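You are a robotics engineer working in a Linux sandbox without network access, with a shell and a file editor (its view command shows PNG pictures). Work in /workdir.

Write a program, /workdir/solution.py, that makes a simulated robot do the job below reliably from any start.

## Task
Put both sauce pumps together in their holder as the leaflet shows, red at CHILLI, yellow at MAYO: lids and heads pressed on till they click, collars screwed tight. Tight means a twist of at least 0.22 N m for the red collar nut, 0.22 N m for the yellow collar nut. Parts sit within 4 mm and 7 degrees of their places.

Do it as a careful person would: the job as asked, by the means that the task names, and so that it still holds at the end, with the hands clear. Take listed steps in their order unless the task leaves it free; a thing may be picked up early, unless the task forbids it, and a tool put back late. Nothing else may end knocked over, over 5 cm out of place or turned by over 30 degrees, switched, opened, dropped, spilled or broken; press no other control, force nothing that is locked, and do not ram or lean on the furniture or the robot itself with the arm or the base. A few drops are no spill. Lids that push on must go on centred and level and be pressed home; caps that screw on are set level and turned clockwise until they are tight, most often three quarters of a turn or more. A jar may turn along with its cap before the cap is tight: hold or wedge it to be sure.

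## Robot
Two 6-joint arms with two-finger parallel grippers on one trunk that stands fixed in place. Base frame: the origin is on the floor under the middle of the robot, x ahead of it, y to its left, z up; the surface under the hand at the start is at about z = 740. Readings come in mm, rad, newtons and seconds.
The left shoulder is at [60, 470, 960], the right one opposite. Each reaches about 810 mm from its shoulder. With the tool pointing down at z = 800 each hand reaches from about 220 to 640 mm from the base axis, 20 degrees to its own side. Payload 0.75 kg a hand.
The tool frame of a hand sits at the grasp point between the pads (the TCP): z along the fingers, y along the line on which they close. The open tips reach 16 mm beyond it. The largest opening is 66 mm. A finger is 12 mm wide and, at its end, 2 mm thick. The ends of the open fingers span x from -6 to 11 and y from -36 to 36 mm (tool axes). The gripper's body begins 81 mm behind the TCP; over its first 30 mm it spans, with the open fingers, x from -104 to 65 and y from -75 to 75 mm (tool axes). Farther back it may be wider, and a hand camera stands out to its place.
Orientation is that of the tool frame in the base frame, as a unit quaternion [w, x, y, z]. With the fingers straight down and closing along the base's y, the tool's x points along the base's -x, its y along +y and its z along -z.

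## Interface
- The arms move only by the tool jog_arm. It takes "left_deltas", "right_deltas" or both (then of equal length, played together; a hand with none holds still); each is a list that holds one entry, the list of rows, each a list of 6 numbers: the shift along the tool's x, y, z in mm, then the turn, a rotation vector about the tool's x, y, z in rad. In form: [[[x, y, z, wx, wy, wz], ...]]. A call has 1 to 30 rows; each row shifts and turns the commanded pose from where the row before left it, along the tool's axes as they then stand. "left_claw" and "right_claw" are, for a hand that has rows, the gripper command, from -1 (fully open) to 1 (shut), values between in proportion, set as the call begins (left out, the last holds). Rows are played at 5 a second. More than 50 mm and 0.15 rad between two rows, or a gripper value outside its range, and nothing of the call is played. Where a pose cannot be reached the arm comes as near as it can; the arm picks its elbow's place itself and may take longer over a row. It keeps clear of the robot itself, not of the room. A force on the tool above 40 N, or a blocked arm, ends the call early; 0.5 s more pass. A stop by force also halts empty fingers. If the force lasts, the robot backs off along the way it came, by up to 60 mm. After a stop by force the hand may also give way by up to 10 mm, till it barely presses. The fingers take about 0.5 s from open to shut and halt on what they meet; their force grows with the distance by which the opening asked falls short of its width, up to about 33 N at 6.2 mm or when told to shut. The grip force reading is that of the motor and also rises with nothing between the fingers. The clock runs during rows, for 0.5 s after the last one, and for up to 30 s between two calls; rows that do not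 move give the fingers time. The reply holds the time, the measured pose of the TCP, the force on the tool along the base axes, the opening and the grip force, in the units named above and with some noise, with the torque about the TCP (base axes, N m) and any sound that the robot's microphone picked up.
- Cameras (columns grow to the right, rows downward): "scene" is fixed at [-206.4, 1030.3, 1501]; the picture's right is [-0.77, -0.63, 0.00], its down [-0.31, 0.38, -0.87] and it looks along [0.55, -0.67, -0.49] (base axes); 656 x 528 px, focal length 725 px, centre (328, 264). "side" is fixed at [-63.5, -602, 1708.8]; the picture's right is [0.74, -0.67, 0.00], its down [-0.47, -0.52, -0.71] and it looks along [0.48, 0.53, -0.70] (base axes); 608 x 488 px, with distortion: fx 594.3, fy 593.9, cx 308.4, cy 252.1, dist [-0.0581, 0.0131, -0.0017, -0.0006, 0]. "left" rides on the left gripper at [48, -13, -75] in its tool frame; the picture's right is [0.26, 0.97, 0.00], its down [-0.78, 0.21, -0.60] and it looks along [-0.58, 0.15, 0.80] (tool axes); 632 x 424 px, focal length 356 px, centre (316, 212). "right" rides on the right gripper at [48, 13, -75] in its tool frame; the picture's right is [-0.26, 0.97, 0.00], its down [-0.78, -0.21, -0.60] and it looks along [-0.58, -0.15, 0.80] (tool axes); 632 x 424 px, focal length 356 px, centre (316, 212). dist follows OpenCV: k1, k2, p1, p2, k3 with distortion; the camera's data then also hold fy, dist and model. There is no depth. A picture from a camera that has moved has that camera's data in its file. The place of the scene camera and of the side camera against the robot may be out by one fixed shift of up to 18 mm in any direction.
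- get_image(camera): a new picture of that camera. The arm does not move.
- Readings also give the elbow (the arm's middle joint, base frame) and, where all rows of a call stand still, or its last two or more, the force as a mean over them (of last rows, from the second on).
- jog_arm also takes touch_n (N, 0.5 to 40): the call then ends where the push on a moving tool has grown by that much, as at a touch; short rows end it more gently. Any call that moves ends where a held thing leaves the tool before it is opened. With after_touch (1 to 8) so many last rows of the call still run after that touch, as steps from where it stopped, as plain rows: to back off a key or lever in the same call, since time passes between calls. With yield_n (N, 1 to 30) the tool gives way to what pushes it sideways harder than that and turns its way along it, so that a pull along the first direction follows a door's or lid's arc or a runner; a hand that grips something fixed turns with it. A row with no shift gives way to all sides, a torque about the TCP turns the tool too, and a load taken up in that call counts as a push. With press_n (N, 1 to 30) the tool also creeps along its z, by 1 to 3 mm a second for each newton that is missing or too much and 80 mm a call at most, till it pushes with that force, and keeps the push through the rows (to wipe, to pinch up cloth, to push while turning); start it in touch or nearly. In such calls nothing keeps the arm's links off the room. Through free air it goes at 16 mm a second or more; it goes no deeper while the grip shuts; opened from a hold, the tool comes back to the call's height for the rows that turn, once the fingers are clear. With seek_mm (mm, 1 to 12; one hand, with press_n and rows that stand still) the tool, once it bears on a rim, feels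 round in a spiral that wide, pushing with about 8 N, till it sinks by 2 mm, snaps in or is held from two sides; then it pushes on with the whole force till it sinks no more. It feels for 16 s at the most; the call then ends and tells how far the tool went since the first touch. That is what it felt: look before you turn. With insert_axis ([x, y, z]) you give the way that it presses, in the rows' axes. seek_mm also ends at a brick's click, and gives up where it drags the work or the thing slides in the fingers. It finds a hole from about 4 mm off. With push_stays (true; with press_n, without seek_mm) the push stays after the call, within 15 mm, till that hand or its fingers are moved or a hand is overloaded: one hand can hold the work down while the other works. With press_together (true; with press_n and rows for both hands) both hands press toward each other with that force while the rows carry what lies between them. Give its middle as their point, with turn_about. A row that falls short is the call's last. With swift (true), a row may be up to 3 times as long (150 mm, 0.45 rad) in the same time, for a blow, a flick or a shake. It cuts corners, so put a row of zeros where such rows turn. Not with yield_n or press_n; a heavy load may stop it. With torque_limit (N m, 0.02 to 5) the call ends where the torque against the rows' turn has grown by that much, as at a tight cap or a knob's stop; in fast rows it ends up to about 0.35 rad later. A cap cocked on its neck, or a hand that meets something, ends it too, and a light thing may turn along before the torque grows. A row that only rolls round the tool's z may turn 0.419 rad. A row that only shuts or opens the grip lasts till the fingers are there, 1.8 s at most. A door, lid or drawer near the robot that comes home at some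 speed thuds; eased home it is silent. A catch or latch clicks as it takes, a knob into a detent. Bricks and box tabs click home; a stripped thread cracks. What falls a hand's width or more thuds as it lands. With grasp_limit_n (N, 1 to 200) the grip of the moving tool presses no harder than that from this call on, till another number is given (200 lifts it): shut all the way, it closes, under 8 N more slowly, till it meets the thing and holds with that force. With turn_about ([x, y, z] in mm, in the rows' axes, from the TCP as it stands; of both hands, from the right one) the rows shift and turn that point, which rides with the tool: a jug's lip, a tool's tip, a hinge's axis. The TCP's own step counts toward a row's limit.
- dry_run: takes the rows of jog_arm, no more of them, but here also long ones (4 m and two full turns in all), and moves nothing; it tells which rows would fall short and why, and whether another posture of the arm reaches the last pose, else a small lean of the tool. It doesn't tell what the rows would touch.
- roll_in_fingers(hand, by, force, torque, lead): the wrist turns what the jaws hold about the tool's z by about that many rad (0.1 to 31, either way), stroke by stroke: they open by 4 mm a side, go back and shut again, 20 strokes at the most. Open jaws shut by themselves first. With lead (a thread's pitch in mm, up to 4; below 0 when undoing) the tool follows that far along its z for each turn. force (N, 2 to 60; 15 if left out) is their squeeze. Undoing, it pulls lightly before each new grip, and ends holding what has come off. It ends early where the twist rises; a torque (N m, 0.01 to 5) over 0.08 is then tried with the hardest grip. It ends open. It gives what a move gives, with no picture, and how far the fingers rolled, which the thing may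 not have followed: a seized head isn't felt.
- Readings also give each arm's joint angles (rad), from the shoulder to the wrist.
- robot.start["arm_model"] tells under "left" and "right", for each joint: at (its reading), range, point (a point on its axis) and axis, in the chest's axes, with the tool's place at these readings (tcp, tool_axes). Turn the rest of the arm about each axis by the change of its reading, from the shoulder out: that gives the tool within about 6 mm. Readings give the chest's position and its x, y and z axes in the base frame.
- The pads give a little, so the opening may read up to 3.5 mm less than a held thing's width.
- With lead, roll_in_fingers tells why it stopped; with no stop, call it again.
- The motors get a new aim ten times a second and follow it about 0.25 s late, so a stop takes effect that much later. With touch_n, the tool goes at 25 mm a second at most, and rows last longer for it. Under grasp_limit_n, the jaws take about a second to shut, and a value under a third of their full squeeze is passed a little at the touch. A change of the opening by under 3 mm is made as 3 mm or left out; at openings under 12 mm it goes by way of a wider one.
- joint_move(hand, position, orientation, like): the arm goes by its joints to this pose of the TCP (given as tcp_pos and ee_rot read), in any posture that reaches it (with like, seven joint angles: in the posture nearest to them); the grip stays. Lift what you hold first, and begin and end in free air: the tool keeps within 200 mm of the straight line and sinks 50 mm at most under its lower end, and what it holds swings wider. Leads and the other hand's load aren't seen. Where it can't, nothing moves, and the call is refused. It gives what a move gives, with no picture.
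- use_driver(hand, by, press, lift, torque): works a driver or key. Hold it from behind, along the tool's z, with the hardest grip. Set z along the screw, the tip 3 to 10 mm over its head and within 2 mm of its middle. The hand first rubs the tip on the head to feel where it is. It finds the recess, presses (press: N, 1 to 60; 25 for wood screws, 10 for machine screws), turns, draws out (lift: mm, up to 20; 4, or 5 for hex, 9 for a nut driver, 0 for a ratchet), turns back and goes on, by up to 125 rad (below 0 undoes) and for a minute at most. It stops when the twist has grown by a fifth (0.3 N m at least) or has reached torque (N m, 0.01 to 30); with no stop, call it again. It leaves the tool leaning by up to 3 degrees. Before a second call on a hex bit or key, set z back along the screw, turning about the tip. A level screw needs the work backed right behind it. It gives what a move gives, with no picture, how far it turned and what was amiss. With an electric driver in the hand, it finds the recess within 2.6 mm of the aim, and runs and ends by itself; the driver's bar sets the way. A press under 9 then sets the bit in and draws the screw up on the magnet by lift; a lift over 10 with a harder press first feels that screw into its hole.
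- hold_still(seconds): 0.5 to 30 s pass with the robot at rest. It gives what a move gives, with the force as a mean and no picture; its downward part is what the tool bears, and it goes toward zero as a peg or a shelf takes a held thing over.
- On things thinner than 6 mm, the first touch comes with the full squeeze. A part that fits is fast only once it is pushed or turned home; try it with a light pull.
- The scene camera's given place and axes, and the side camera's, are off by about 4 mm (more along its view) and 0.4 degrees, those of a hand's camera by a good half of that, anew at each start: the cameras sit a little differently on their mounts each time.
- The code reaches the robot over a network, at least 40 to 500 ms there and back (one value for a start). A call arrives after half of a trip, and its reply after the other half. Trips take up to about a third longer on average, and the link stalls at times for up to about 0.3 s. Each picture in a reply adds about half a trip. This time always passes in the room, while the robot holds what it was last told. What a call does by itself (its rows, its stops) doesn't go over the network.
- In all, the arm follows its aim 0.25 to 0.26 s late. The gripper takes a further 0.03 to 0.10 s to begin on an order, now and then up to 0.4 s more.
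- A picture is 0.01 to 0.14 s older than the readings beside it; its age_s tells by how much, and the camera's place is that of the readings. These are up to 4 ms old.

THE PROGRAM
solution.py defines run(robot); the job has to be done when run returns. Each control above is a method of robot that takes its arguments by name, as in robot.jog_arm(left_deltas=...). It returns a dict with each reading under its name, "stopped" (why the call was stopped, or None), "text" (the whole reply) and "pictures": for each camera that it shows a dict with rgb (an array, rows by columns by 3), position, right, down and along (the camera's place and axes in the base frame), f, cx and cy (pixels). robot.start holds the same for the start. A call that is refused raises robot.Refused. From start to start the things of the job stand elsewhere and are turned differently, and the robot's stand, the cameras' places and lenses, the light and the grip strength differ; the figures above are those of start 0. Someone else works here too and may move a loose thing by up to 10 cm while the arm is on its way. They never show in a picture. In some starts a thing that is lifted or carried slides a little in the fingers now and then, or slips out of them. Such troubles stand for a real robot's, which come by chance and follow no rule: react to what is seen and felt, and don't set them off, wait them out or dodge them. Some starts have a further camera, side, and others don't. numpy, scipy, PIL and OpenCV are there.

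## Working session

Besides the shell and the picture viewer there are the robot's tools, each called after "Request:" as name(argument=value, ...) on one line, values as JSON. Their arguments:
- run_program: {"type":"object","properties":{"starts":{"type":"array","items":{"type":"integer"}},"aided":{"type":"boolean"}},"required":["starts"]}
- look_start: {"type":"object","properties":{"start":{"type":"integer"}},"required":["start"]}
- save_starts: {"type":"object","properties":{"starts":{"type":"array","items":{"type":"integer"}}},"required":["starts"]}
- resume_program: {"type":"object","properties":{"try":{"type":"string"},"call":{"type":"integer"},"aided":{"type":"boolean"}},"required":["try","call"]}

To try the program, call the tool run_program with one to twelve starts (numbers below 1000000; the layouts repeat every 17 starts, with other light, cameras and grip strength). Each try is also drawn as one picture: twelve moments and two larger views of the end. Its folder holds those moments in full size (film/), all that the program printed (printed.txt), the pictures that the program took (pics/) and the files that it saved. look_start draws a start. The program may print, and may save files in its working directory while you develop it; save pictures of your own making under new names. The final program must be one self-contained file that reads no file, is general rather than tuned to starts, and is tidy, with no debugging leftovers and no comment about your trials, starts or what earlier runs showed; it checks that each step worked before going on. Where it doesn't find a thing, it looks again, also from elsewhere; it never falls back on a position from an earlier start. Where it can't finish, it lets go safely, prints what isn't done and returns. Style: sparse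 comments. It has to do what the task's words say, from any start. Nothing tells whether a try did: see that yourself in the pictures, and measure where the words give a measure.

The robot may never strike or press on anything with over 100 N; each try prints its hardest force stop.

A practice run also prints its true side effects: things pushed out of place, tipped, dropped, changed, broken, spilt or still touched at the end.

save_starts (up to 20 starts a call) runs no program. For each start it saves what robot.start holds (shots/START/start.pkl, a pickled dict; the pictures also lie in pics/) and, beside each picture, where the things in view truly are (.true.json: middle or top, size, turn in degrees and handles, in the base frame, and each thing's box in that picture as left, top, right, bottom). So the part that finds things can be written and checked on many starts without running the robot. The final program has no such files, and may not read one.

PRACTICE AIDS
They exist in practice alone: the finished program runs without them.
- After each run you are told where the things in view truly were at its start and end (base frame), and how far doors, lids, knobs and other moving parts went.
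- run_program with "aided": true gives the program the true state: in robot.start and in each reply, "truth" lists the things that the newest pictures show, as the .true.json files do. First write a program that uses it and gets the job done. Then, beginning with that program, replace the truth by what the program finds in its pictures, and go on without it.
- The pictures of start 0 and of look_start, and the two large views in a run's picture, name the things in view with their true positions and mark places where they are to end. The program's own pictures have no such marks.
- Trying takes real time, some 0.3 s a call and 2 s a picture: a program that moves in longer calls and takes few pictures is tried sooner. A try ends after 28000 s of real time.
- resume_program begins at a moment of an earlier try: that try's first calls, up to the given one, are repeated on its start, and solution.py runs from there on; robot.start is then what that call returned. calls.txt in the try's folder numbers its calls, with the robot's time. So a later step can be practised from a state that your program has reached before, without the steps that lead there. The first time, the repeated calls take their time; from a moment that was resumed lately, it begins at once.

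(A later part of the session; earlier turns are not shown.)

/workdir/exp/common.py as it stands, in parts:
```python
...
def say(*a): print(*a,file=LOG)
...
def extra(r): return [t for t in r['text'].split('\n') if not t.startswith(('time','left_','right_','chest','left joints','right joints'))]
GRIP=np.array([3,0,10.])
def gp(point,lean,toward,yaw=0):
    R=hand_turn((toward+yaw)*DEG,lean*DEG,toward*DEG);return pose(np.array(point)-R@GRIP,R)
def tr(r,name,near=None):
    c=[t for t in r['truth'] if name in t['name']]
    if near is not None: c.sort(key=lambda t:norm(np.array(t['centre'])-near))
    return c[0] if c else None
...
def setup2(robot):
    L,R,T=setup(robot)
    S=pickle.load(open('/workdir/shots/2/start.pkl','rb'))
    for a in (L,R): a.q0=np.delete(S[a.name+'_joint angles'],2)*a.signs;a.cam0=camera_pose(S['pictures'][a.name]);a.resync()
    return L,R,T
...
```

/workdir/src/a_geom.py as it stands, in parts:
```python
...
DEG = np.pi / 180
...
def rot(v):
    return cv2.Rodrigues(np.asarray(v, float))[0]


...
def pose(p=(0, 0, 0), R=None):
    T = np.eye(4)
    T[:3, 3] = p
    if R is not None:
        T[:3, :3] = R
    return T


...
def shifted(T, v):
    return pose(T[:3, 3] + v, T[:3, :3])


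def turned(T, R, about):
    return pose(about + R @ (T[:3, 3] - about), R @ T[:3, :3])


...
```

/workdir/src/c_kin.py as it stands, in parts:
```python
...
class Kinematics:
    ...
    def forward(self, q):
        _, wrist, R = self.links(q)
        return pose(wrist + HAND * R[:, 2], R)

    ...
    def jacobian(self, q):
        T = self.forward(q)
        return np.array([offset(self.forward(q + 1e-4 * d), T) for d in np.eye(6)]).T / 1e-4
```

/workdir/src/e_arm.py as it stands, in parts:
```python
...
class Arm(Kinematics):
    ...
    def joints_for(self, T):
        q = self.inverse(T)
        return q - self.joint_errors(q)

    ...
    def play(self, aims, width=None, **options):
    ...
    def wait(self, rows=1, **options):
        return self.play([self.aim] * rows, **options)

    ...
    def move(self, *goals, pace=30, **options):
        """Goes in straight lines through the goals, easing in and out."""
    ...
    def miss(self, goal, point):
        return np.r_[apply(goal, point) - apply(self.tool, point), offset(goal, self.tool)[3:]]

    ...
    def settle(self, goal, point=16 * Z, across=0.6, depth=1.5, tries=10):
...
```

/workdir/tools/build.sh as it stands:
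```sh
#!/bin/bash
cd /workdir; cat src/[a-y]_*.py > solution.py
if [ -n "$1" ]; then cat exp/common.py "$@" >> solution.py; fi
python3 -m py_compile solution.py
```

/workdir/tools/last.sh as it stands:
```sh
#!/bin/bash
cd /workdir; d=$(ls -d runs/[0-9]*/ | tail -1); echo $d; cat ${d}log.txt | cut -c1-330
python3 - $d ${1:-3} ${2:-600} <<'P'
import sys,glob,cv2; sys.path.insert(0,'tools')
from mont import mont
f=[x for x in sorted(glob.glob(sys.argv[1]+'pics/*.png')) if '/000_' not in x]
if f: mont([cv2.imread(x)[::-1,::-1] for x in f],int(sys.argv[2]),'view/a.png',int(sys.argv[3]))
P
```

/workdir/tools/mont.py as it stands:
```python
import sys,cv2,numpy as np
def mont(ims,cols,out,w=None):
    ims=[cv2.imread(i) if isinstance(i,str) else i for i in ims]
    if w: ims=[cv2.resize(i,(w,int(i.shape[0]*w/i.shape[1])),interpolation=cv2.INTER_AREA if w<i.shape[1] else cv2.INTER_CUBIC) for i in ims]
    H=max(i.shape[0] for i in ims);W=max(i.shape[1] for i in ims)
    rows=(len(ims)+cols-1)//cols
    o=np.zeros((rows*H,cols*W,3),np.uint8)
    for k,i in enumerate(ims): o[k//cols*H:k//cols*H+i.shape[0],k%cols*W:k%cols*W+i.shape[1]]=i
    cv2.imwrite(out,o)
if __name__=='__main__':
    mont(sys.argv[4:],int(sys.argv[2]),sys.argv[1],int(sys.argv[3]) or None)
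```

Request:
resume_program(try="022_start2", call=669, aided=true)

```text
start 2: the program ran to its end; ended at 1058 s after 56 calls; force stops 1, the hardest at 44 N; side effects: sp lid red is still touched; sp collar red is still touched; picture: runs/023_start2/film.png
truly, at the start (base frame, mm): twin pump holder middle [481.0, 97.0, 767.0], turned -30.0 degrees; red banded jar middle [711.0, 421.0, 803.0], turned -90.0 degrees; pump barrel middle [642.0, 514.0, 761.0], turned 45.0 degrees; valve ball middle [418.0, 303.0, 747.0], turned -149.0 degrees; return spring middle [566.0, 286.0, 772.0], turned -13.0 degrees; red plunger middle [585.0, -427.0, 786.0], turned 107.0 degrees; yellow banded jar middle [738.0, -288.0, 803.0], turned -93.0 degrees; pump barrel middle [644.0, -269.0, 812.0], turned -93.0 degrees; valve ball middle [479.0, -312.0, 747.0], turned -23.0 degrees; return spring middle [637.0, -435.0, 772.0], turned -48.0 degrees; yellow plunger middle [586.0, 352.0, 786.0], turned -145.0 degrees; red jar lid middle [732.0, -400.0, 762.0], turned -93.0 degrees; red collar nut middle [539.0, 436.0, 759.0], turned -166.0 degrees; red spout head middle [509.0, 297.0, 761.0], turned 176.0 degrees; yellow jar lid middle [711.0, 309.0, 762.0], turned -90.0 degrees; yellow collar nut middle [409.0, -263.0, 751.0], turned -36.0 degrees
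truly, at the end (base frame, mm): twin pump holder middle [482.0, 97.0, 767.0], turned -30.0 degrees; red banded jar middle [432.0, 126.0, 882.0], turned 61.0 degrees; pump barrel middle [642.0, 515.0, 761.0], turned 45.0 degrees; red plunger middle [441.0, 122.0, 989.0], turned -130.0 degrees; yellow banded jar middle [738.0, -288.0, 803.0], turned -93.0 degrees; valve ball middle [479.0, -312.0, 747.0], turned -23.0 degrees; return spring middle [637.0, -435.0, 772.0], turned -48.0 degrees; yellow plunger middle [586.0, 352.0, 786.0], turned -145.0 degrees; red jar lid middle [437.0, 124.0, 944.0], turned 98.0 degrees; red collar nut middle [439.0, 123.0, 960.0], turned -76.0 degrees; red spout head middle [426.0, 112.0, 1027.0], turned -66.0 degrees; yellow jar lid middle [711.0, 309.0, 762.0], turned -90.0 degrees; yellow collar nut middle [409.0, -263.0, 751.0], turned -36.0 degrees; yellow spout head middle [397.0, -370.0, 753.0], turned -116.0 degrees; sauce pump leaflet middle [761.0, 19.0, 873.0], turned -87.0 degrees; draining tray middle [616.0, 365.0, 766.0], turned -90.0 degrees
```

```bash
cd /workdir && tools/last.sh 3 620 | sed 's/er \[481, 97, 767\] y-30 t0//; s/red //g; s/np.float64//g'
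```

```text
runs/023_start2/
0 [432.02 122.41 968.74] [-1.   0.3  0.2] [] spo [433, 105, 956] y-5 t2 plu [434, 125, 911] y-69 t2 col [432, 125, 881] y-34 t0 jar [43
2 [433.1  122.01 968.73] [-0.2  0.6  3.4] [] spo [434, 104, 956] y-5 t2 plu [434, 124, 911] y-69 t2 col [432, 125, 881] y-34 t0 jar [43
4 [432.6  122.08 967.6 ] [ 0.2 -0.6  6.7] [] spo [433, 104, 955] y-5 t2 plu [434, 125, 910] y-69 t2 col [432, 125, 881] y-34 t0 jar [43
6 [431.9  122.23 965.98] [ 1.8 -2.4 12.8] [] spo [432, 105, 954] y-5 t2 plu [434, 125, 910] y-69 t1 col [432, 125, 881] y-34 t0 jar [43
8 [431.55 122.14 965.61] [ 1.3 -1.3 14.6] [] spo [432, 104, 953] y-5 t2 plu [433, 125, 910] y-69 t1 col [432, 125, 881] y-34 t0 jar [43
10 [431.32 121.99 965.29] [ 0.7 -1.6 16.6] [] spo [432, 105, 953] y-5 t2 plu [433, 125, 910] y-69 t1 col [432, 125, 881] y-34 t0 jar [43
12 [431.2  122.33 960.78] [ 1.9 -1.9 16.9] ['heard: snap'] spo [431, 105, 949] y-5 t2 plu [433, 125, 910] y-69 t0 col [432, 125, 881] y-34 t0 jar [43
[431.4  122.28 961.23] [-3.1  4.1  0.1] [-0.01  0.02 -0.02] [] spo [432, 105, 949] y-5 t2 plu [433, 125, 910] y-69 t0 col [432, 125, 881] y-34 t0 jar [43
[431.17 122.29 961.24] [ 0.9 -0.2  2.3] [ 0.   -0.03  0.04] [] spo [430, 105, 949] y-10 t2 plu [433, 125, 910] y-74 t1 col [432, 125, 881] y-34 t0 jar [4
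[431.29 122.46 961.24] [ 1.1 -1.5  4.8] [-0.02  0.07  0.02] [] spo [429, 106, 949] y-14 t2 plu [434, 125, 910] y-78 t1 col [432, 125, 881] y-34 t0 jar [4
[431.01 122.37 961.35] [ 4.1 -3.8  3.4] [0.1  0.03 0.06] [] spo [427, 106, 949] y-20 t2 plu [434, 125, 910] y-83 t1 col [432, 125, 881] y-34 t0 jar [4
[430.91 122.19 961.27] [ 3.3 -3.2  2.4] [-0.03  0.03  0.08] [] spo [425, 106, 949] y-25 t2 plu [434, 125, 910] y-88 t1 col [432, 125, 881] y-34 t0 jar [4
[430.66 122.35 961.16] [ 2.6 -3.7  2. ] [0.02 0.01 0.05] [] spo [424, 107, 949] y-30 t2 plu [434, 125, 910] y-93 t1 col [432, 125, 881] y-34 t0 jar [4
spo [423, 109, 949] y-30 t1 plu [433, 126, 910] y-94 t0 col [432, 125, 881] y-34 t0 jar [432, 125, 865] y140 t0
0 [428.84 120.57 890.29] [ 0.  -0.1  1.2] [-0.06 -1.19 -0.17  0.1  -0.78  0.26] [0. 0. 0. 0. 0. 0.] []  126, 881] y-35 t1 jar [434, 126, 866] y139 t1
4 [427.91 120.89 889.83] [-0.4  1.8  9.3] [-0.2   0.11  0.74  0.81  0.45 -0.26] [0.   2.79 1.75 0.01 0.63 0.  ] []  127, 881] y-35 t0 jar [433, 127, 866] y139 t0
8 [426.97 120.81 889.3 ] [ 0.8  2.3 13.4] [-0.22  0.95  1.18  0.32  1.38 -0.02] [0.   5.58 3.5  0.01 1.26 0.  ] []  126, 881] y-35 t0 jar [433, 126, 865] y139 t0
12 [426.61 120.48 889.39] [ 3.   4.5 18.5] [-0.22  1.85  1.62  0.28  2.33  0.03] [0.   8.37 5.25 0.02 1.9  0.  ] []  126, 881] y-35 t0 jar [432, 126, 865] y139 t0
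16 [426.48 119.65 889.01] [ 3.3  4.3 22.7] [-0.21  2.66  2.15  0.48  3.04 -0.25] [ 0.   11.16  7.01  0.03  2.53  0.  ] []  125, 881] y-35 t0 jar [432, 125, 865] y139 t0
20 [424.28 115.41 880.2 ] [ 1.4  2.2 24.7] [-0.17  3.22  2.43  0.4   2.58 -0.02] [ 0.   13.95  8.76  0.04  3.16  0.  ] []  124, 881] y-37 t0 jar [432, 124, 865] y137 t0
24 [424.18 115.17 879.84] [-0.9 -1.5 35.3] [-0.15  4.75  3.2   0.2   2.58  0.31] [ 0.   16.74 10.46  0.04  3.79  0.  ] []  124, 881] y-39 t0 jar [432, 124, 865] y135 t0
28 [423.81 114.99 880.44] [-1.5 -1.6  2.2] [-0.15  5.69  3.57 -0.    3.7   0.08] [ 0.   19.53 12.2   0.05  4.42  0.  ] ['stops so far: 1, the hardest at 44 N', 'stopped in row 1 (right hand): the force on the tool passed its limit at 44 N (the readings are from after the stop); the commanded pose is now the measuone']  126, 
1 [3.85 3.68 5.45] [-1.   1.5 -3.6] [-0.12  0.28  0.02] [-0.58  5.02  2.8   3.01  3.34 -3.22] [ 0.   16.74 10.44  0.42  3.5   0.  ] ['stops so far: 1, the hardest at 44 N'] , 128, 885] y-50 t1 jar [435, 128, 870] y124 t1
2 [ 3.46  3.15 -1.76] [-3.7 -3.3 -3.1] [0.01 0.26 0.06] [-0.76  5.19  2.42  4.86  2.88 -4.76] [ 0.   16.73 10.42  0.82  2.97  0.  ] ['stops so far: 1, the hardest at 44 N'] , 128, 892] y-56 t2 jar [436, 128, 877] y118 t2
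3 [  1.1    3.11 -12.31] [-2.2 -3.4 -2.5] [0.   0.27 0.05] [-0.54  5.48  1.77  6.49  3.25 -6.43] [ 0.   16.71 10.38  1.21  2.51  0.  ] ['stops so far: 1, the hardest at 44 N'] , 127, 903] y-61 t3 jar [438, 127, 887] y113 t3
4 [ -1.02   4.   -26.79] [-1.  -3.1 -2.2] [0.01 0.11 0.04] [-0.22  5.91  1.4   6.54  3.25 -6.15] [ 0.   16.68 10.32  1.6   2.19  0.  ] ['stops so far: 1, the hardest at 44 N'] , 125, 917] y-67 t4 jar [441, 126, 902] y107 t4
5 [ -2.05   5.16 -49.01] [-2.5 -6.1 -1.4] [0.   0.04 0.04] [ 0.05  6.64  1.49  5.53  2.72 -4.71] [ 0.   16.64 10.23  1.98  1.99  0.  ] ['stops so far: 1, the hardest at 44 N'] 3, 124, 939] y-72 t4 jar [442, 124, 924] y102 t4
6 [  2.74   4.98 -69.78] [-1.8 -5.9 -3.5] [-0.05  0.02  0.03] [-0.06  7.4  -0.01  5.32  3.61 -4.62] [ 0.   16.6  10.12  2.35  1.93  0.  ] ['stops so far: 1, the hardest at 44 N'] 9, 123, 960] y-76 t5 jar [438, 124, 944] y98 t5
```

```bash
cd /workdir
cat > exp/p6.py <<'E'
def yaws(r): return ' '.join(f"{n[4:7]} {[int(c) for c in t['centre']]} y{t['yaw']:.0f} t{t['tilt']}" for n in ('red collar','red jar lid','holder') for t in [tr(r,n)] if t)+f" rel {(tr(r,'red collar')['yaw']-tr(r,'red jar lid')['yaw'])%360}"
K=np.array([205,205,220,35,35,35.])
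def push(a,P,F):
    q=a.joints_for(P);tau=a.jacobian(q)[:3].T@F/1000
    return a.play([a.forward(q+a.LEAD+tau/K)])
def test(a,c,P,press,sides):
    for k,s in enumerate(sides):
        Q=turned(P,rot(-4*k*DEG*Z),c);Q=shifted(Q,a.miss(Q,GRIP)[:3]*-np.array([.7,.7,1]))
        r=push(a,Q,s*Q[:3,1]-press*Z);say(s,a.miss(turned(P,rot(-4*k*DEG*Z),c),GRIP)[:3].round(1),a.force,a.torque[2],extra(r) or '',yaws(r))
def run(robot):
    L,R,T=setup2(robot)
    c=np.array([432,126,881]);L.wait(2,width=66);G=gp(c,0,-30);L.move(G);L.settle(G);L.wait(2,width=0)
    test(L,c,G,8,[0,0,0,2,2,3,3,4,4,5,5,6,6,7,7,8,8,9,9,10,10])
    G=turned(G,rot(-80*DEG*Z),c);L.move(G);L.wait(2,width=66);L.move(shifted(G,110*Z),gp((350,400,1000),0,0))
    c=np.array(tr(L.wait(),'red collar')['centre']);G=gp(c,52,88,0)
    R.move(G@pose(-70*Z));R.move(G,pace=10);R.settle(G);R.wait(3,width=0)
    test(R,c,G,8,[0,0,0,2,2,3,3,4,4,5,5,6,6,7,7,8])
E
tools/build.sh exp/pp.py exp/p6.py
```

```text
(no output)
```

Request:
resume_program(try="020_start2", call=577, aided=true)

```text
start 2: the program ran to its end; ended at 928 s after 51 calls; force stops 0; side effects: sp collar red is still touched; picture: runs/024_start2/film.png
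truly, at the start (base frame, mm): twin pump holder middle [481.0, 97.0, 767.0], turned -30.0 degrees; red banded jar middle [711.0, 421.0, 803.0], turned -90.0 degrees; pump barrel middle [642.0, 514.0, 761.0], turned 45.0 degrees; valve ball middle [418.0, 303.0, 747.0], turned -149.0 degrees; return spring middle [566.0, 286.0, 772.0], turned -13.0 degrees; red plunger middle [585.0, -427.0, 786.0], turned 107.0 degrees; yellow banded jar middle [738.0, -288.0, 803.0], turned -93.0 degrees; pump barrel middle [644.0, -269.0, 812.0], turned -93.0 degrees; valve ball middle [479.0, -312.0, 747.0], turned -23.0 degrees; return spring middle [637.0, -435.0, 772.0], turned -48.0 degrees; yellow plunger middle [586.0, 352.0, 786.0], turned -145.0 degrees; red jar lid middle [732.0, -400.0, 762.0], turned -93.0 degrees; red collar nut middle [539.0, 436.0, 759.0], turned -166.0 degrees; red spout head middle [509.0, 297.0, 761.0], turned 176.0 degrees; yellow jar lid middle [711.0, 309.0, 762.0], turned -90.0 degrees; yellow collar nut middle [409.0, -263.0, 751.0], turned -36.0 degrees
truly, at the end (base frame, mm): twin pump holder middle [482.0, 97.0, 767.0], turned -30.0 degrees; red banded jar middle [431.0, 128.0, 803.0], turned 0.0 degrees; pump barrel middle [642.0, 515.0, 761.0], turned 45.0 degrees; red plunger middle [432.0, 128.0, 910.0], turned 152.0 degrees; yellow banded jar middle [738.0, -288.0, 803.0], turned -93.0 degrees; valve ball middle [479.0, -312.0, 747.0], turned -23.0 degrees; return spring middle [637.0, -435.0, 772.0], turned -48.0 degrees; yellow plunger middle [586.0, 352.0, 786.0], turned -145.0 degrees; red jar lid middle [431.0, 128.0, 865.0], turned 3.0 degrees; red collar nut middle [431.0, 128.0, 881.0], turned -173.0 degrees; red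 spout head middle [509.0, 297.0, 761.0], turned 176.0 degrees; yellow jar lid middle [711.0, 309.0, 762.0], turned -90.0 degrees; yellow collar nut middle [409.0, -263.0, 751.0], turned -36.0 degrees; yellow spout head middle [397.0, -370.0, 753.0], turned -116.0 degrees; draining tray middle [616.0, 365.0, 766.0], turned -90.0 degrees; sauce pump leaflet middle [761.0, 19.0, 873.0], turned -87.0 degrees
```

```bash
cd /workdir && tools/last.sh 3 620 | sed 's/red //g; s/np.float64//g'
```

```text
runs/024_start2/
0 [ 0.   1.2 -1. ] [-0.3 -1.4  9. ] 0.05  col [433, 125, 881] y-43 t0 jar [433, 125, 866] y131 t0 er [482, 97, 767] y-30 t0 rel 186.0
0 [-0.6  0.9 -0.7] [ 1.7 -1.6 11.4] 0.23  col [433, 126, 881] y-46 t0 jar [433, 126, 865] y128 t0 er [482, 97, 767] y-30 t0 rel 186.0
0 [-0.5  0.5 -0.7] [-1.1  0.7  9.9] 0.27  col [433, 126, 881] y-50 t0 jar [433, 126, 865] y124 t0 er [482, 97, 767] y-30 t0 rel 186.0
2 [ 0.3  0.1 -0.7] [-3.  -0.8  9.6] 0.24  col [432, 127, 881] y-55 t0 jar [432, 127, 865] y119 t0 er [482, 97, 767] y-30 t0 rel 186.0
2 [ 0.2  0.1 -0.7] [-1.2 -0.7 10.3] 0.3  col [433, 127, 881] y-59 t0 jar [433, 127, 865] y116 t0 er [482, 97, 767] y-30 t0 rel 185.0
3 [-0.5  0.3 -0.7] [-0.6 -2.1 10.6] 0.19  col [433, 127, 881] y-63 t0 jar [433, 127, 865] y112 t0 er [482, 97, 767] y-30 t0 rel 185.0
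3 [-1.1  0.3 -0.7] [-1.6 -1.   9.8] 0.28  col [434, 127, 881] y-67 t0 jar [434, 127, 865] y108 t0 er [482, 97, 767] y-30 t0 rel 185.0
4 [-0.8  0.7 -0.6] [-3.8 -0.9  9.4] 0.41  col [434, 126, 881] y-70 t0 jar [434, 126, 865] y104 t0 er [482, 97, 767] y-30 t0 rel 186.0
4 [-0.4  1.1 -0.5] [-4.2 -0.6  9.8] 0.35  col [434, 126, 881] y-75 t0 jar [434, 126, 865] y100 t0 er [482, 97, 767] y-30 t0 rel 185.0
5 [-0.1  1.  -0.6] [-6.9  1.9  8. ] 0.31  col [433, 126, 881] y-79 t0 jar [433, 126, 865] y96 t0 er [482, 97, 767] y-30 t0 rel 185.0
5 [ 0.   0.9 -0.6] [-3.2 -1.4 14.2] 0.35  col [433, 126, 881] y-82 t0 jar [433, 126, 865] y92 t0 er [482, 97, 767] y-30 t0 rel 186.0
6 [-0.   0.8 -0.8] [-8.   2.3 10.3] 0.35  col [433, 126, 881] y-86 t0 jar [433, 126, 865] y88 t0 er [482, 97, 767] y-30 t0 rel 186.0
6 [-0.2  0.9 -0.8] [-6.4  1.5 13. ] 0.34  col [433, 126, 881] y-90 t0 jar [433, 126, 865] y84 t0 er [482, 97, 767] y-30 t0 rel 186.0
7 [-0.1  1.1 -0.8] [-10.8   4.   11. ] 0.41  col [434, 126, 881] y-94 t0 jar [434, 126, 865] y80 t0 er [482, 97, 767] y-30 t0 rel 186.0
7 [-0.5  1.2 -0.8] [-6.1  2.3 14.1] 0.33  col [434, 126, 881] y-99 t0 jar [434, 126, 865] y76 t0 er [482, 97, 767] y-30 t0 rel 185.0
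8 [-0.8  0.8 -0.7] [-10.1   3.8  13.5] 0.38  col [434, 126, 881] y-102 t0 jar [434, 127, 865] y72 t0 er [482, 97, 767] y-30 t0 rel 186.0
8 [-0.8  1.2 -0.7] [-11.7   5.6  14.4] 0.49  col [435, 126, 881] y-106 t0 jar [434, 126, 866] y68 t0 er [482, 97, 767] y-30 t0 rel 186.0
9 [-0.8  1.6 -0.7] [-10.8   4.1  15.1] 0.65  col [435, 126, 881] y-110 t0 jar [435, 126, 866] y65 t0 er [482, 97, 767] y-30 t0 rel 185.0
9 [-0.9  2.2 -0.7] [-11.1   5.3  16. ] 0.54  col [435, 126, 881] y-113 t1 jar [435, 126, 866] y62 t1 er [482, 97, 767] y-30 t0 rel 185.0
10 [-0.9  2.6 -0.8] [-16.3   9.8  14.6] 0.63  col [435, 126, 881] y-116 t1 jar [435, 126, 866] y59 t1 er [482, 97, 767] y-30 t0 rel 185.0
10 [-1.4  3.2 -0.7] [-14.5   7.4  15.2] 0.51  col [436, 126, 882] y-119 t1 jar [435, 126, 866] y56 t1 er [482, 97, 767] y-30 t0 rel 185.0
0 [ 0.8 -0.7  1. ] [ 1.4  1.5 12. ] 0.02  col [434, 127, 881] y-120 t0 jar [434, 127, 865] y55 t0 er [482, 97, 767] y-30 t0 rel 185.0
0 [ 2.3 -1.2  1.2] [ 2.1  0.7 11. ] 0.19  col [432, 127, 881] y-123 t0 jar [432, 127, 865] y52 t0 er [482, 97, 767] y-30 t0 rel 185.0
0 [ 3.4 -1.6  1.1] [ 1.1 -2.5 11.5] 0.23  col [431, 128, 881] y-127 t0 jar [431, 128, 865] y48 t0 er [482, 97, 767] y-30 t0 rel 185.0
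2 [ 3.5 -1.3  1.1] [ 2.2  0.7 11.5] 0.25  col [431, 128, 881] y-131 t0 jar [431, 128, 865] y44 t0 er [482, 97, 767] y-30 t0 rel 185.0
2 [ 2.5 -0.8  1.1] [ 3.8  2.5 10.8] 0.19  col [432, 127, 881] y-135 t0 jar [432, 127, 865] y40 t0 er [482, 97, 767] y-30 t0 rel 185.0
3 [ 2.9 -1.3  1.3] [ 2.8  2.  11.5] 0.2  col [432, 128, 881] y-139 t0 jar [432, 128, 865] y36 t0 er [482, 97, 767] y-30 t0 rel 185.0
3 [ 2.5 -0.7  1.4] [ 2.7  3.4 11.6] 0.18  col [432, 127, 881] y-144 t0 jar [432, 127, 865] y32 t0 er [482, 97, 767] y-30 t0 rel 184.0
4 [ 3.  -0.6  1.5] [ 1.9  1.7 12.3] 0.19  col [432, 127, 881] y-148 t0 jar [432, 127, 865] y27 t0 er [482, 97, 767] y-30 t0 rel 185.0
4 [ 3.3 -1.3  1.3] [ 2.4  0.9 12.2] 0.17  col [431, 127, 881] y-152 t0 jar [431, 127, 865] y23 t0 er [482, 97, 767] y-30 t0 rel 185.0
5 [ 3.8 -0.6  1.4] [ 0.  -3.3 10.3] 0.17  col [431, 127, 881] y-156 t0 jar [431, 127, 865] y19 t0 er [482, 97, 767] y-30 t0 rel 185.0
5 [3.2 0.2 1.3] [ 1.3 -1.9  9.9] 0.13  col [431, 126, 881] y-160 t0 jar [431, 126, 865] y15 t0 er [482, 97, 767] y-30 t0 rel 185.0
6 [ 3.2 -0.7  1. ] [ 0.5 -4.2 10.8] 0.22  col [431, 127, 881] y-163 t0 jar [431, 127, 865] y12 t0 er [482, 97, 767] y-30 t0 rel 185.0
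6 [ 3.4 -2.2  1.1] [ 0.2 -4.9 10. ] 0.17  col [431, 128, 881] y-167 t0 jar [431, 128, 865] y8 t0 er [482, 97, 767] y-30 t0 rel 185.0
7 [ 3.1 -2.4  0.8] [-1.2 -9.3 11.5] 0.28  col [431, 128, 881] y-171 t0 jar [431, 128, 865] y4 t0 er [482, 97, 767] y-30 t0 rel 185.0
7 [ 2.3 -3.   0.7] [-2.2 -9.8 10.9] 0.28  col [431, 129, 881] y-172 t0 jar [431, 128, 866] y3 t0 er [482, 97, 767] y-30 t0 rel 185.0
8 [ 0.4 -3.8  0.6] [ -1.9 -10.4  12. ] -0.09  col [431, 128, 881] y-173 t0 jar [431, 128, 865] y3 t0 er [482, 97, 767] y-30 t0 rel 184.0
```

```bash
cd /workdir && ls && wc -l src/*.py exp/*.py tools/*
```

```text
__pycache__
exp
pics
runs
shots
solution.py
src
start0
tools
view
  255 src/a_geom.py
   59 src/b_parts.py
   66 src/c_kin.py
  214 src/d_view.py
  140 src/e_arm.py
   32 src/kin0.py
   22 exp/calib.py
   36 exp/common.py
   31 exp/fric.py
   11 exp/ident.py
   25 exp/p1.py
   37 exp/p2.py
   10 exp/p3.py
   17 exp/p4.py
   26 exp/p5.py
   17 exp/p6.py
   28 exp/pp.py
   20 exp/settle.py
   41 tools/ba.py
   23 tools/ba2.py
    4 tools/build.sh
   15 tools/cal.py
   42 tools/dev.py
    8 tools/last.sh
   13 tools/lay.py
   11 tools/mont.py
   34 tools/prof.py
   43 tools/sfm.py
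 1280 total
```

```bash
cd /workdir && cat src/a_geom.py src/b_parts.py
```

```text
"""Assembles the twin sauce pump with two arms, guided by the hand cameras. Units: mm, rad, N."""
import os

os.environ.setdefault("OPENBLAS_NUM_THREADS", "1")

import itertools

import cv2
import numpy as np
from scipy import ndimage
from scipy.spatial.transform import Rotation

cv2.setNumThreads(1)

DEG = np.pi / 180
X, Y, Z = np.eye(3)
TABLE = 740.0


# ---------------------------------------------------------------- geometry

def norm(v):
    return np.linalg.norm(v, axis=-1)


def unit(v):
    return v / np.maximum(norm(v), 1e-9)[..., None]


def rot(v):
    return cv2.Rodrigues(np.asarray(v, float))[0]


def rotvec(R):
    return Rotation.from_matrix(R).as_rotvec()


def heading(angle):
    return np.stack([np.cos(angle), np.sin(angle), np.zeros_like(angle, float)], -1)


def bearing(v):
    return np.arctan2(v[1], v[0])


def wrap(angle):
    return (angle + np.pi) % (2 * np.pi) - np.pi


def angle_between(a, b):
    return np.arccos(np.clip(unit(a) @ unit(b), -1, 1))


def swing(a, b):
    """The smallest rotation that takes direction a to direction b."""
    return rot(unit(np.cross(a, b + 1e-7 * X)) * angle_between(a, b))


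def pose(p=(0, 0, 0), R=None):
    T = np.eye(4)
    T[:3, 3] = p
    if R is not None:
        T[:3, :3] = R
    return T


def inv(T):
    return pose(-T[:3, :3].T @ T[:3, 3], T[:3, :3].T)


def apply(T, P):
    return np.asarray(P, float) @ T[:3, :3].T + T[:3, 3]


def unapply(T, P):
    return (P - T[:3, 3]) @ T[:3, :3]


def shifted(T, v):
    return pose(T[:3, 3] + v, T[:3, :3])


def turned(T, R, about):
    return pose(about + R @ (T[:3, 3] - about), R @ T[:3, :3])


def nudged(T, d):
    return pose(T[:3, 3] + d[:3], rot(d[3:]) @ T[:3, :3])


def offset(T, origin):
    return np.r_[T[:3, 3] - origin[:3, 3], rotvec(T[:3, :3] @ origin[:3, :3].T)]


def grid(*axes):
    return np.stack(np.meshgrid(*axes, indexing="ij"), -1).reshape(-1, len(axes)).astype(float)


def line_points(a, b, step):
    n = max(1, int(norm(b - a) / step))
    return a + np.outer((np.arange(n) + 0.5) / n, b - a), np.tile(unit(b - a), (n, 1))


def circle_points(r, z, step):
    angle = np.linspace(0, 2 * np.pi, max(12, int(2 * np.pi * r / step)), endpoint=False)
    return r * heading(angle) + z * Z, heading(angle + np.pi / 2)


def joined(pairs):
    return tuple(np.concatenate(column) for column in zip(*pairs))


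class Lathe:
    """A solid of revolution about z; the (r, z) profile runs anticlockwise."""

    def __init__(self, profile, rims=None):
        self.profile = np.array(profile, float)
        self.a, self.b = self.profile, np.roll(self.profile, -1, 0)
        if rims is None:
            out = self.b - self.a
            into = np.roll(out, 1, 0)
            convex = into[:, 0] * out[:, 1] - into[:, 1] * out[:, 0] >= 0
            rims = self.a[convex & (self.a[:, 0] > 0)]
        self.rims = rims
        self.radius, self.top = self.profile.max(0)
        self.foot = self.profile[:, 1].min()
        solid = np.zeros((int(4 * (self.top - self.foot + 40)), int(4 * (self.radius + 20))), np.uint8)
        cv2.fillPoly(solid, [np.rint(4 * (self.profile + [0, 20 - self.foot])).astype(np.int32)], 1)
        self.field = (cv2.distanceTransform(1 - solid, cv2.DIST_L2, 5) - cv2.distanceTransform(solid, cv2.DIST_L2, 5)) / 4
        self.corners = grid([-self.radius, self.radius], [-self.radius, self.radius], [self.foot, self.top])

    def edges(self, eye, step):
        found = [circle_points(r, z, step) for r, z in self.rims]
        for (r0, z0), (r1, z1) in zip(self.a, self.b):
            if z1 - z0 > 2:
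                c = (r0 + (r1 - r0) * (eye[2] - z0) / (z1 - z0)) / max(norm(eye[:2]), 1e-6)
                for side in (-1, 1) if abs(c) < 1 else ():
                    out = heading(bearing(eye) + side * np.arccos(c))
                    found.append(line_points(r0 * out + z0 * Z, r1 * out + z1 * Z, step))
        return joined(found)

    def hit(self, eye, rays):
        (r0, z0), (r1, z1) = self.a.T, self.b.T
        flat = z0 == z1
        slope = (r1 - r0) / np.where(flat, 1, z1 - z0)
        dz = rays[:, 2:] + 1e-12
        rr, er, ee = (rays[:, :2] ** 2).sum(1, keepdims=True), rays[:, :2] @ eye[:2, None], eye[:2] @ eye[:2]
        t = (z0 - eye[2]) / dz
        r = np.sqrt(np.maximum(rr * t * t + 2 * er * t + ee, 0))
        first = np.where(flat & ((r - r0) * (r - r1) <= 0) & (t > 0), t, np.inf)
        k = r0 + slope * (eye[2] - z0)
        a, b, c = rr - (slope * dz) ** 2 + 1e-12, er - k * slope * dz, ee - k * k
        disc = b * b - a * c
        for side in (-1, 1):
            t = (-b + side * np.sqrt(np.abs(disc))) / a
            z = eye[2] + t * dz
            first = np.minimum(first, np.where(~flat & (disc > 0) & ((z - z0) * (z - z1) <= 0) & (t > 0), t, np.inf))
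        return first.min(1)

    def distance(self, P):
        r, z = np.hypot(P[..., 0], P[..., 1]), P[..., 2]
        far = np.hypot(np.maximum(r - self.radius, 0), z - np.clip(z, self.foot, self.top))
        i = np.clip(4 * (z + 20 - self.foot) + 0.5, 0, self.field.shape[0] - 1).astype(int)
        j = np.clip(4 * r + 0.5, 0, self.field.shape[1] - 1).astype(int)
        return np.where(far < 19, self.field[i, j], far)


class Box:
    def __init__(self, low, high):
        self.low, self.high = np.array(low, float), np.array(high, float)
        self.corners = grid(*zip(low, high))

    def edges(self, eye, step):
        return joined([line_points(a, b, step) for a, b in itertools.combinations(self.corners, 2) if (a != b).sum() == 1])

    def hit(self, eye, rays):
        a, b = (self.low - eye) / (rays + 1e-12), (self.high - eye) / (rays + 1e-12)
        enter, leave = np.minimum(a, b).max(1), np.maximum(a, b).min(1)
        return np.where((enter < leave) & (enter > 0), enter, np.inf)

    def distance(self, P):
        d = np.maximum(self.low - P, P - self.high)
        return norm(np.maximum(d, 0)) + np.minimum(d.max(-1), 0)


class Sphere:
    def __init__(self, radius):
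        self.radius = radius
        self.corners = grid(*[(-radius, radius)] * 3)

    def edges(self, eye, step):
        z = self.radius ** 2 / norm(eye)
        R = swing(Z, unit(eye))
        return tuple(v @ R.T for v in circle_points(np.sqrt(self.radius ** 2 - z * z), z, step))

    def hit(self, eye, rays):
        b = rays @ eye
        disc = b * b - eye @ eye + self.radius ** 2
        return np.where((disc > 0) & (b < 0), -b - np.sqrt(np.abs(disc)), np.inf)

    def distance(self, P):
        return norm(P) - self.radius


class Shape:
    """A union of solids, each at its own pose."""

    def __init__(self, *solids):
        self.solids = [s if isinstance(s, tuple) else (s, pose()) for s in solids]
        corners = np.concatenate([apply(T, s.corners) for s, T in self.solids])
        self.low, self.high = corners.min(0), corners.max(0)
        self.corners = grid(*zip(self.low, self.high))
        self.middle, self.reach = (self.low + self.high) / 2, norm(self.high - self.low) / 2

    def edges(self, eye, step):
        found = []
        for solid, T in self.solids:
            P, D = solid.edges(unapply(T, eye), step)
            found.append((apply(T, P), D @ T[:3, :3].T))
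        P, D = joined(found)
        seen = self.hit(eye, unit(P - eye)) > norm(P - eye) - 1.0
        return P[seen], D[seen]

    def hit(self, eye, rays):
        return np.min([s.hit(unapply(T, eye), rays @ T[:3, :3]) for s, T in self.solids], 0)

    def distance(self, P):
        return np.min([s.distance(unapply(T, P)) for s, T in self.solids], 0)


class Bored(Shape):
    """The first solid with the others cut out of its top."""

    def hit(self, eye, rays):
        t = self.solids[0][0].hit(eye, rays)
        P = eye + np.minimum(t, 1e4)[:, None] * rays
        for well, T in self.solids[1:]:
            local = unapply(T, P)
            r, down = local[:, :2], np.minimum(rays[:, 2], -1e-9)
            a, b = (rays[:, :2] ** 2).sum(1) + 1e-12, (r * rays[:, :2]).sum(1)
            wall = (-b + np.sqrt(np.abs(b * b - a * ((r * r).sum(1) - well.radius ** 2)))) / a
            inside = (norm(r) < well.radius) & (local[:, 2] > well.top - 0.01)
            t = np.where(inside, t + np.minimum(wall, (well.foot - well.top) / down), t)
        return t

    def distance(self, P):
        d = self.solids[0][0].distance(P)
        for well, T in self.solids[1:]:
            local = unapply(T, P)
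            d = np.maximum(d, np.minimum(well.radius - norm(local[..., :2]), local[..., 2] - well.foot))
        return d


def tube(inner, outer, foot, top):
    return Lathe([(inner, foot), (outer, foot), (outer, top), (inner, top)])


# ---------------------------------------------------------------- the things of the job

TRAY_FLOOR, TRAY_RIM = 8.0, 16.0
WELL_X, WELL_FLOOR, HOLDER_TOP = 58.0, 8.0, 55.0
WELL = Lathe([(0, WELL_FLOOR), (43.5, WELL_FLOOR), (43.5, HOLDER_TOP), (0, HOLDER_TOP)], [(43.5, HOLDER_TOP)])
SHAPES = {
    "holder": Bored(Box((-118, -60, 0), (118, 60, HOLDER_TOP)), (WELL, pose(-WELL_X * X)), (WELL, pose(WELL_X * X))),
    "tray": Shape(
        Box((-155, -115, 0), (155, 115, TRAY_FLOOR)),
        Box((-156, -116, 0), (-153, 116, TRAY_RIM)), Box((153, -116, 0), (156, 116, TRAY_RIM)),
        Box((-156, -116, 0), (156, -113, TRAY_RIM)), Box((-156, 113, 0), (156, 116, TRAY_RIM)),
        (tube(6.5, 11, 8, 48), pose(70 * Y)), tube(11.5, 16, 8, 13),
        (tube(0, 6.5, 8, 20), pose(-70 * Y)), (tube(4.5, 9, 8, 18), pose((-100, 8, 0)))),
    "leaflet": Shape((Box((0, -210, 0), (3, 210, 297)), pose(R=rot(25 * DEG * Y)))),
    "jar": Shape(Lathe([(0, 0), (42, 0), (42, 110), (38.5, 110), (38.5, 4), (0, 4)],
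                       [(42, 0), (42, 54), (42, 99), (42, 110), (38.5, 110)])),
    "lid": Shape(Lathe([(16, 0), (37.5, 0), (37.5, 8), (44, 8), (44, 12), (20, 12), (20, 28), (16, 28)])),
    "barrel": Shape(Lathe([(0, 0), (6, 0), (6, 50), (15, 60), (15, 121), (19.5, 121), (19.5, 129), (12, 129), (12, 62), (0, 62)],
                          [(6, 0), (19.5, 121), (19.5, 129), (12, 129)])),
    "ball": Shape((Sphere(7), pose(7 * Z))),
    "spring": Shape(tube(0, 10.5, 0, 48)),
    "plunger": Shape(Lathe([(0, 0), (11, 0), (11, 12), (6, 12), (6, 75), (5, 76), (0, 76)], [(11, 0), (11, 12), (5.3, 75.8)])),
    "nut": Shape(Lathe([(21, 0), (26, 0), (26, 23), (7, 23), (7, 18), (21, 18)])),
    "head": Shape(Lathe([(6, 0), (16, 0), (16, 22), (18, 22), (18, 26), (17, 27), (0, 27), (0, 14), (6, 14)],
                        [(6, 0), (16, 0), (18, 22), (17.4, 26.7)]),
                  (tube(0, 4.5, 16, 47), pose((0, 0, 17), rot(90 * DEG * X))),
                  (tube(0, 4.5, 0, 10), pose((0, -47, 17), rot(135 * DEG * X)))),
}
STANDING = np.array([30, 30, 0.3, 0.3 * DEG, 0.3 * DEG, 1])
LOOSE = np.array([30, 30, 10, 0.3, 0.3, 0.5])


class Thing:
    """T is its pose in the base frame, or in the tool frame while a hand holds it."""

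    def __init__(self, kind, colour, T):
        self.kind, self.colour, self.T = kind, colour, T
        self.shape = SHAPES[kind]
        self.hand = None

    def __str__(self):
        return f"{self.colour} {self.kind}" if self.colour in ("red", "yellow") else self.kind

    @property
    def place(self):
        return self.T if self.hand is None else self.hand.tool @ self.T

    @property
    def middle(self):
        return apply(self.place, self.shape.middle)

    @property
    def axis(self):
        return self.place[:3, 2]

    def at(self, height):
        return apply(self.place, height * Z)
```

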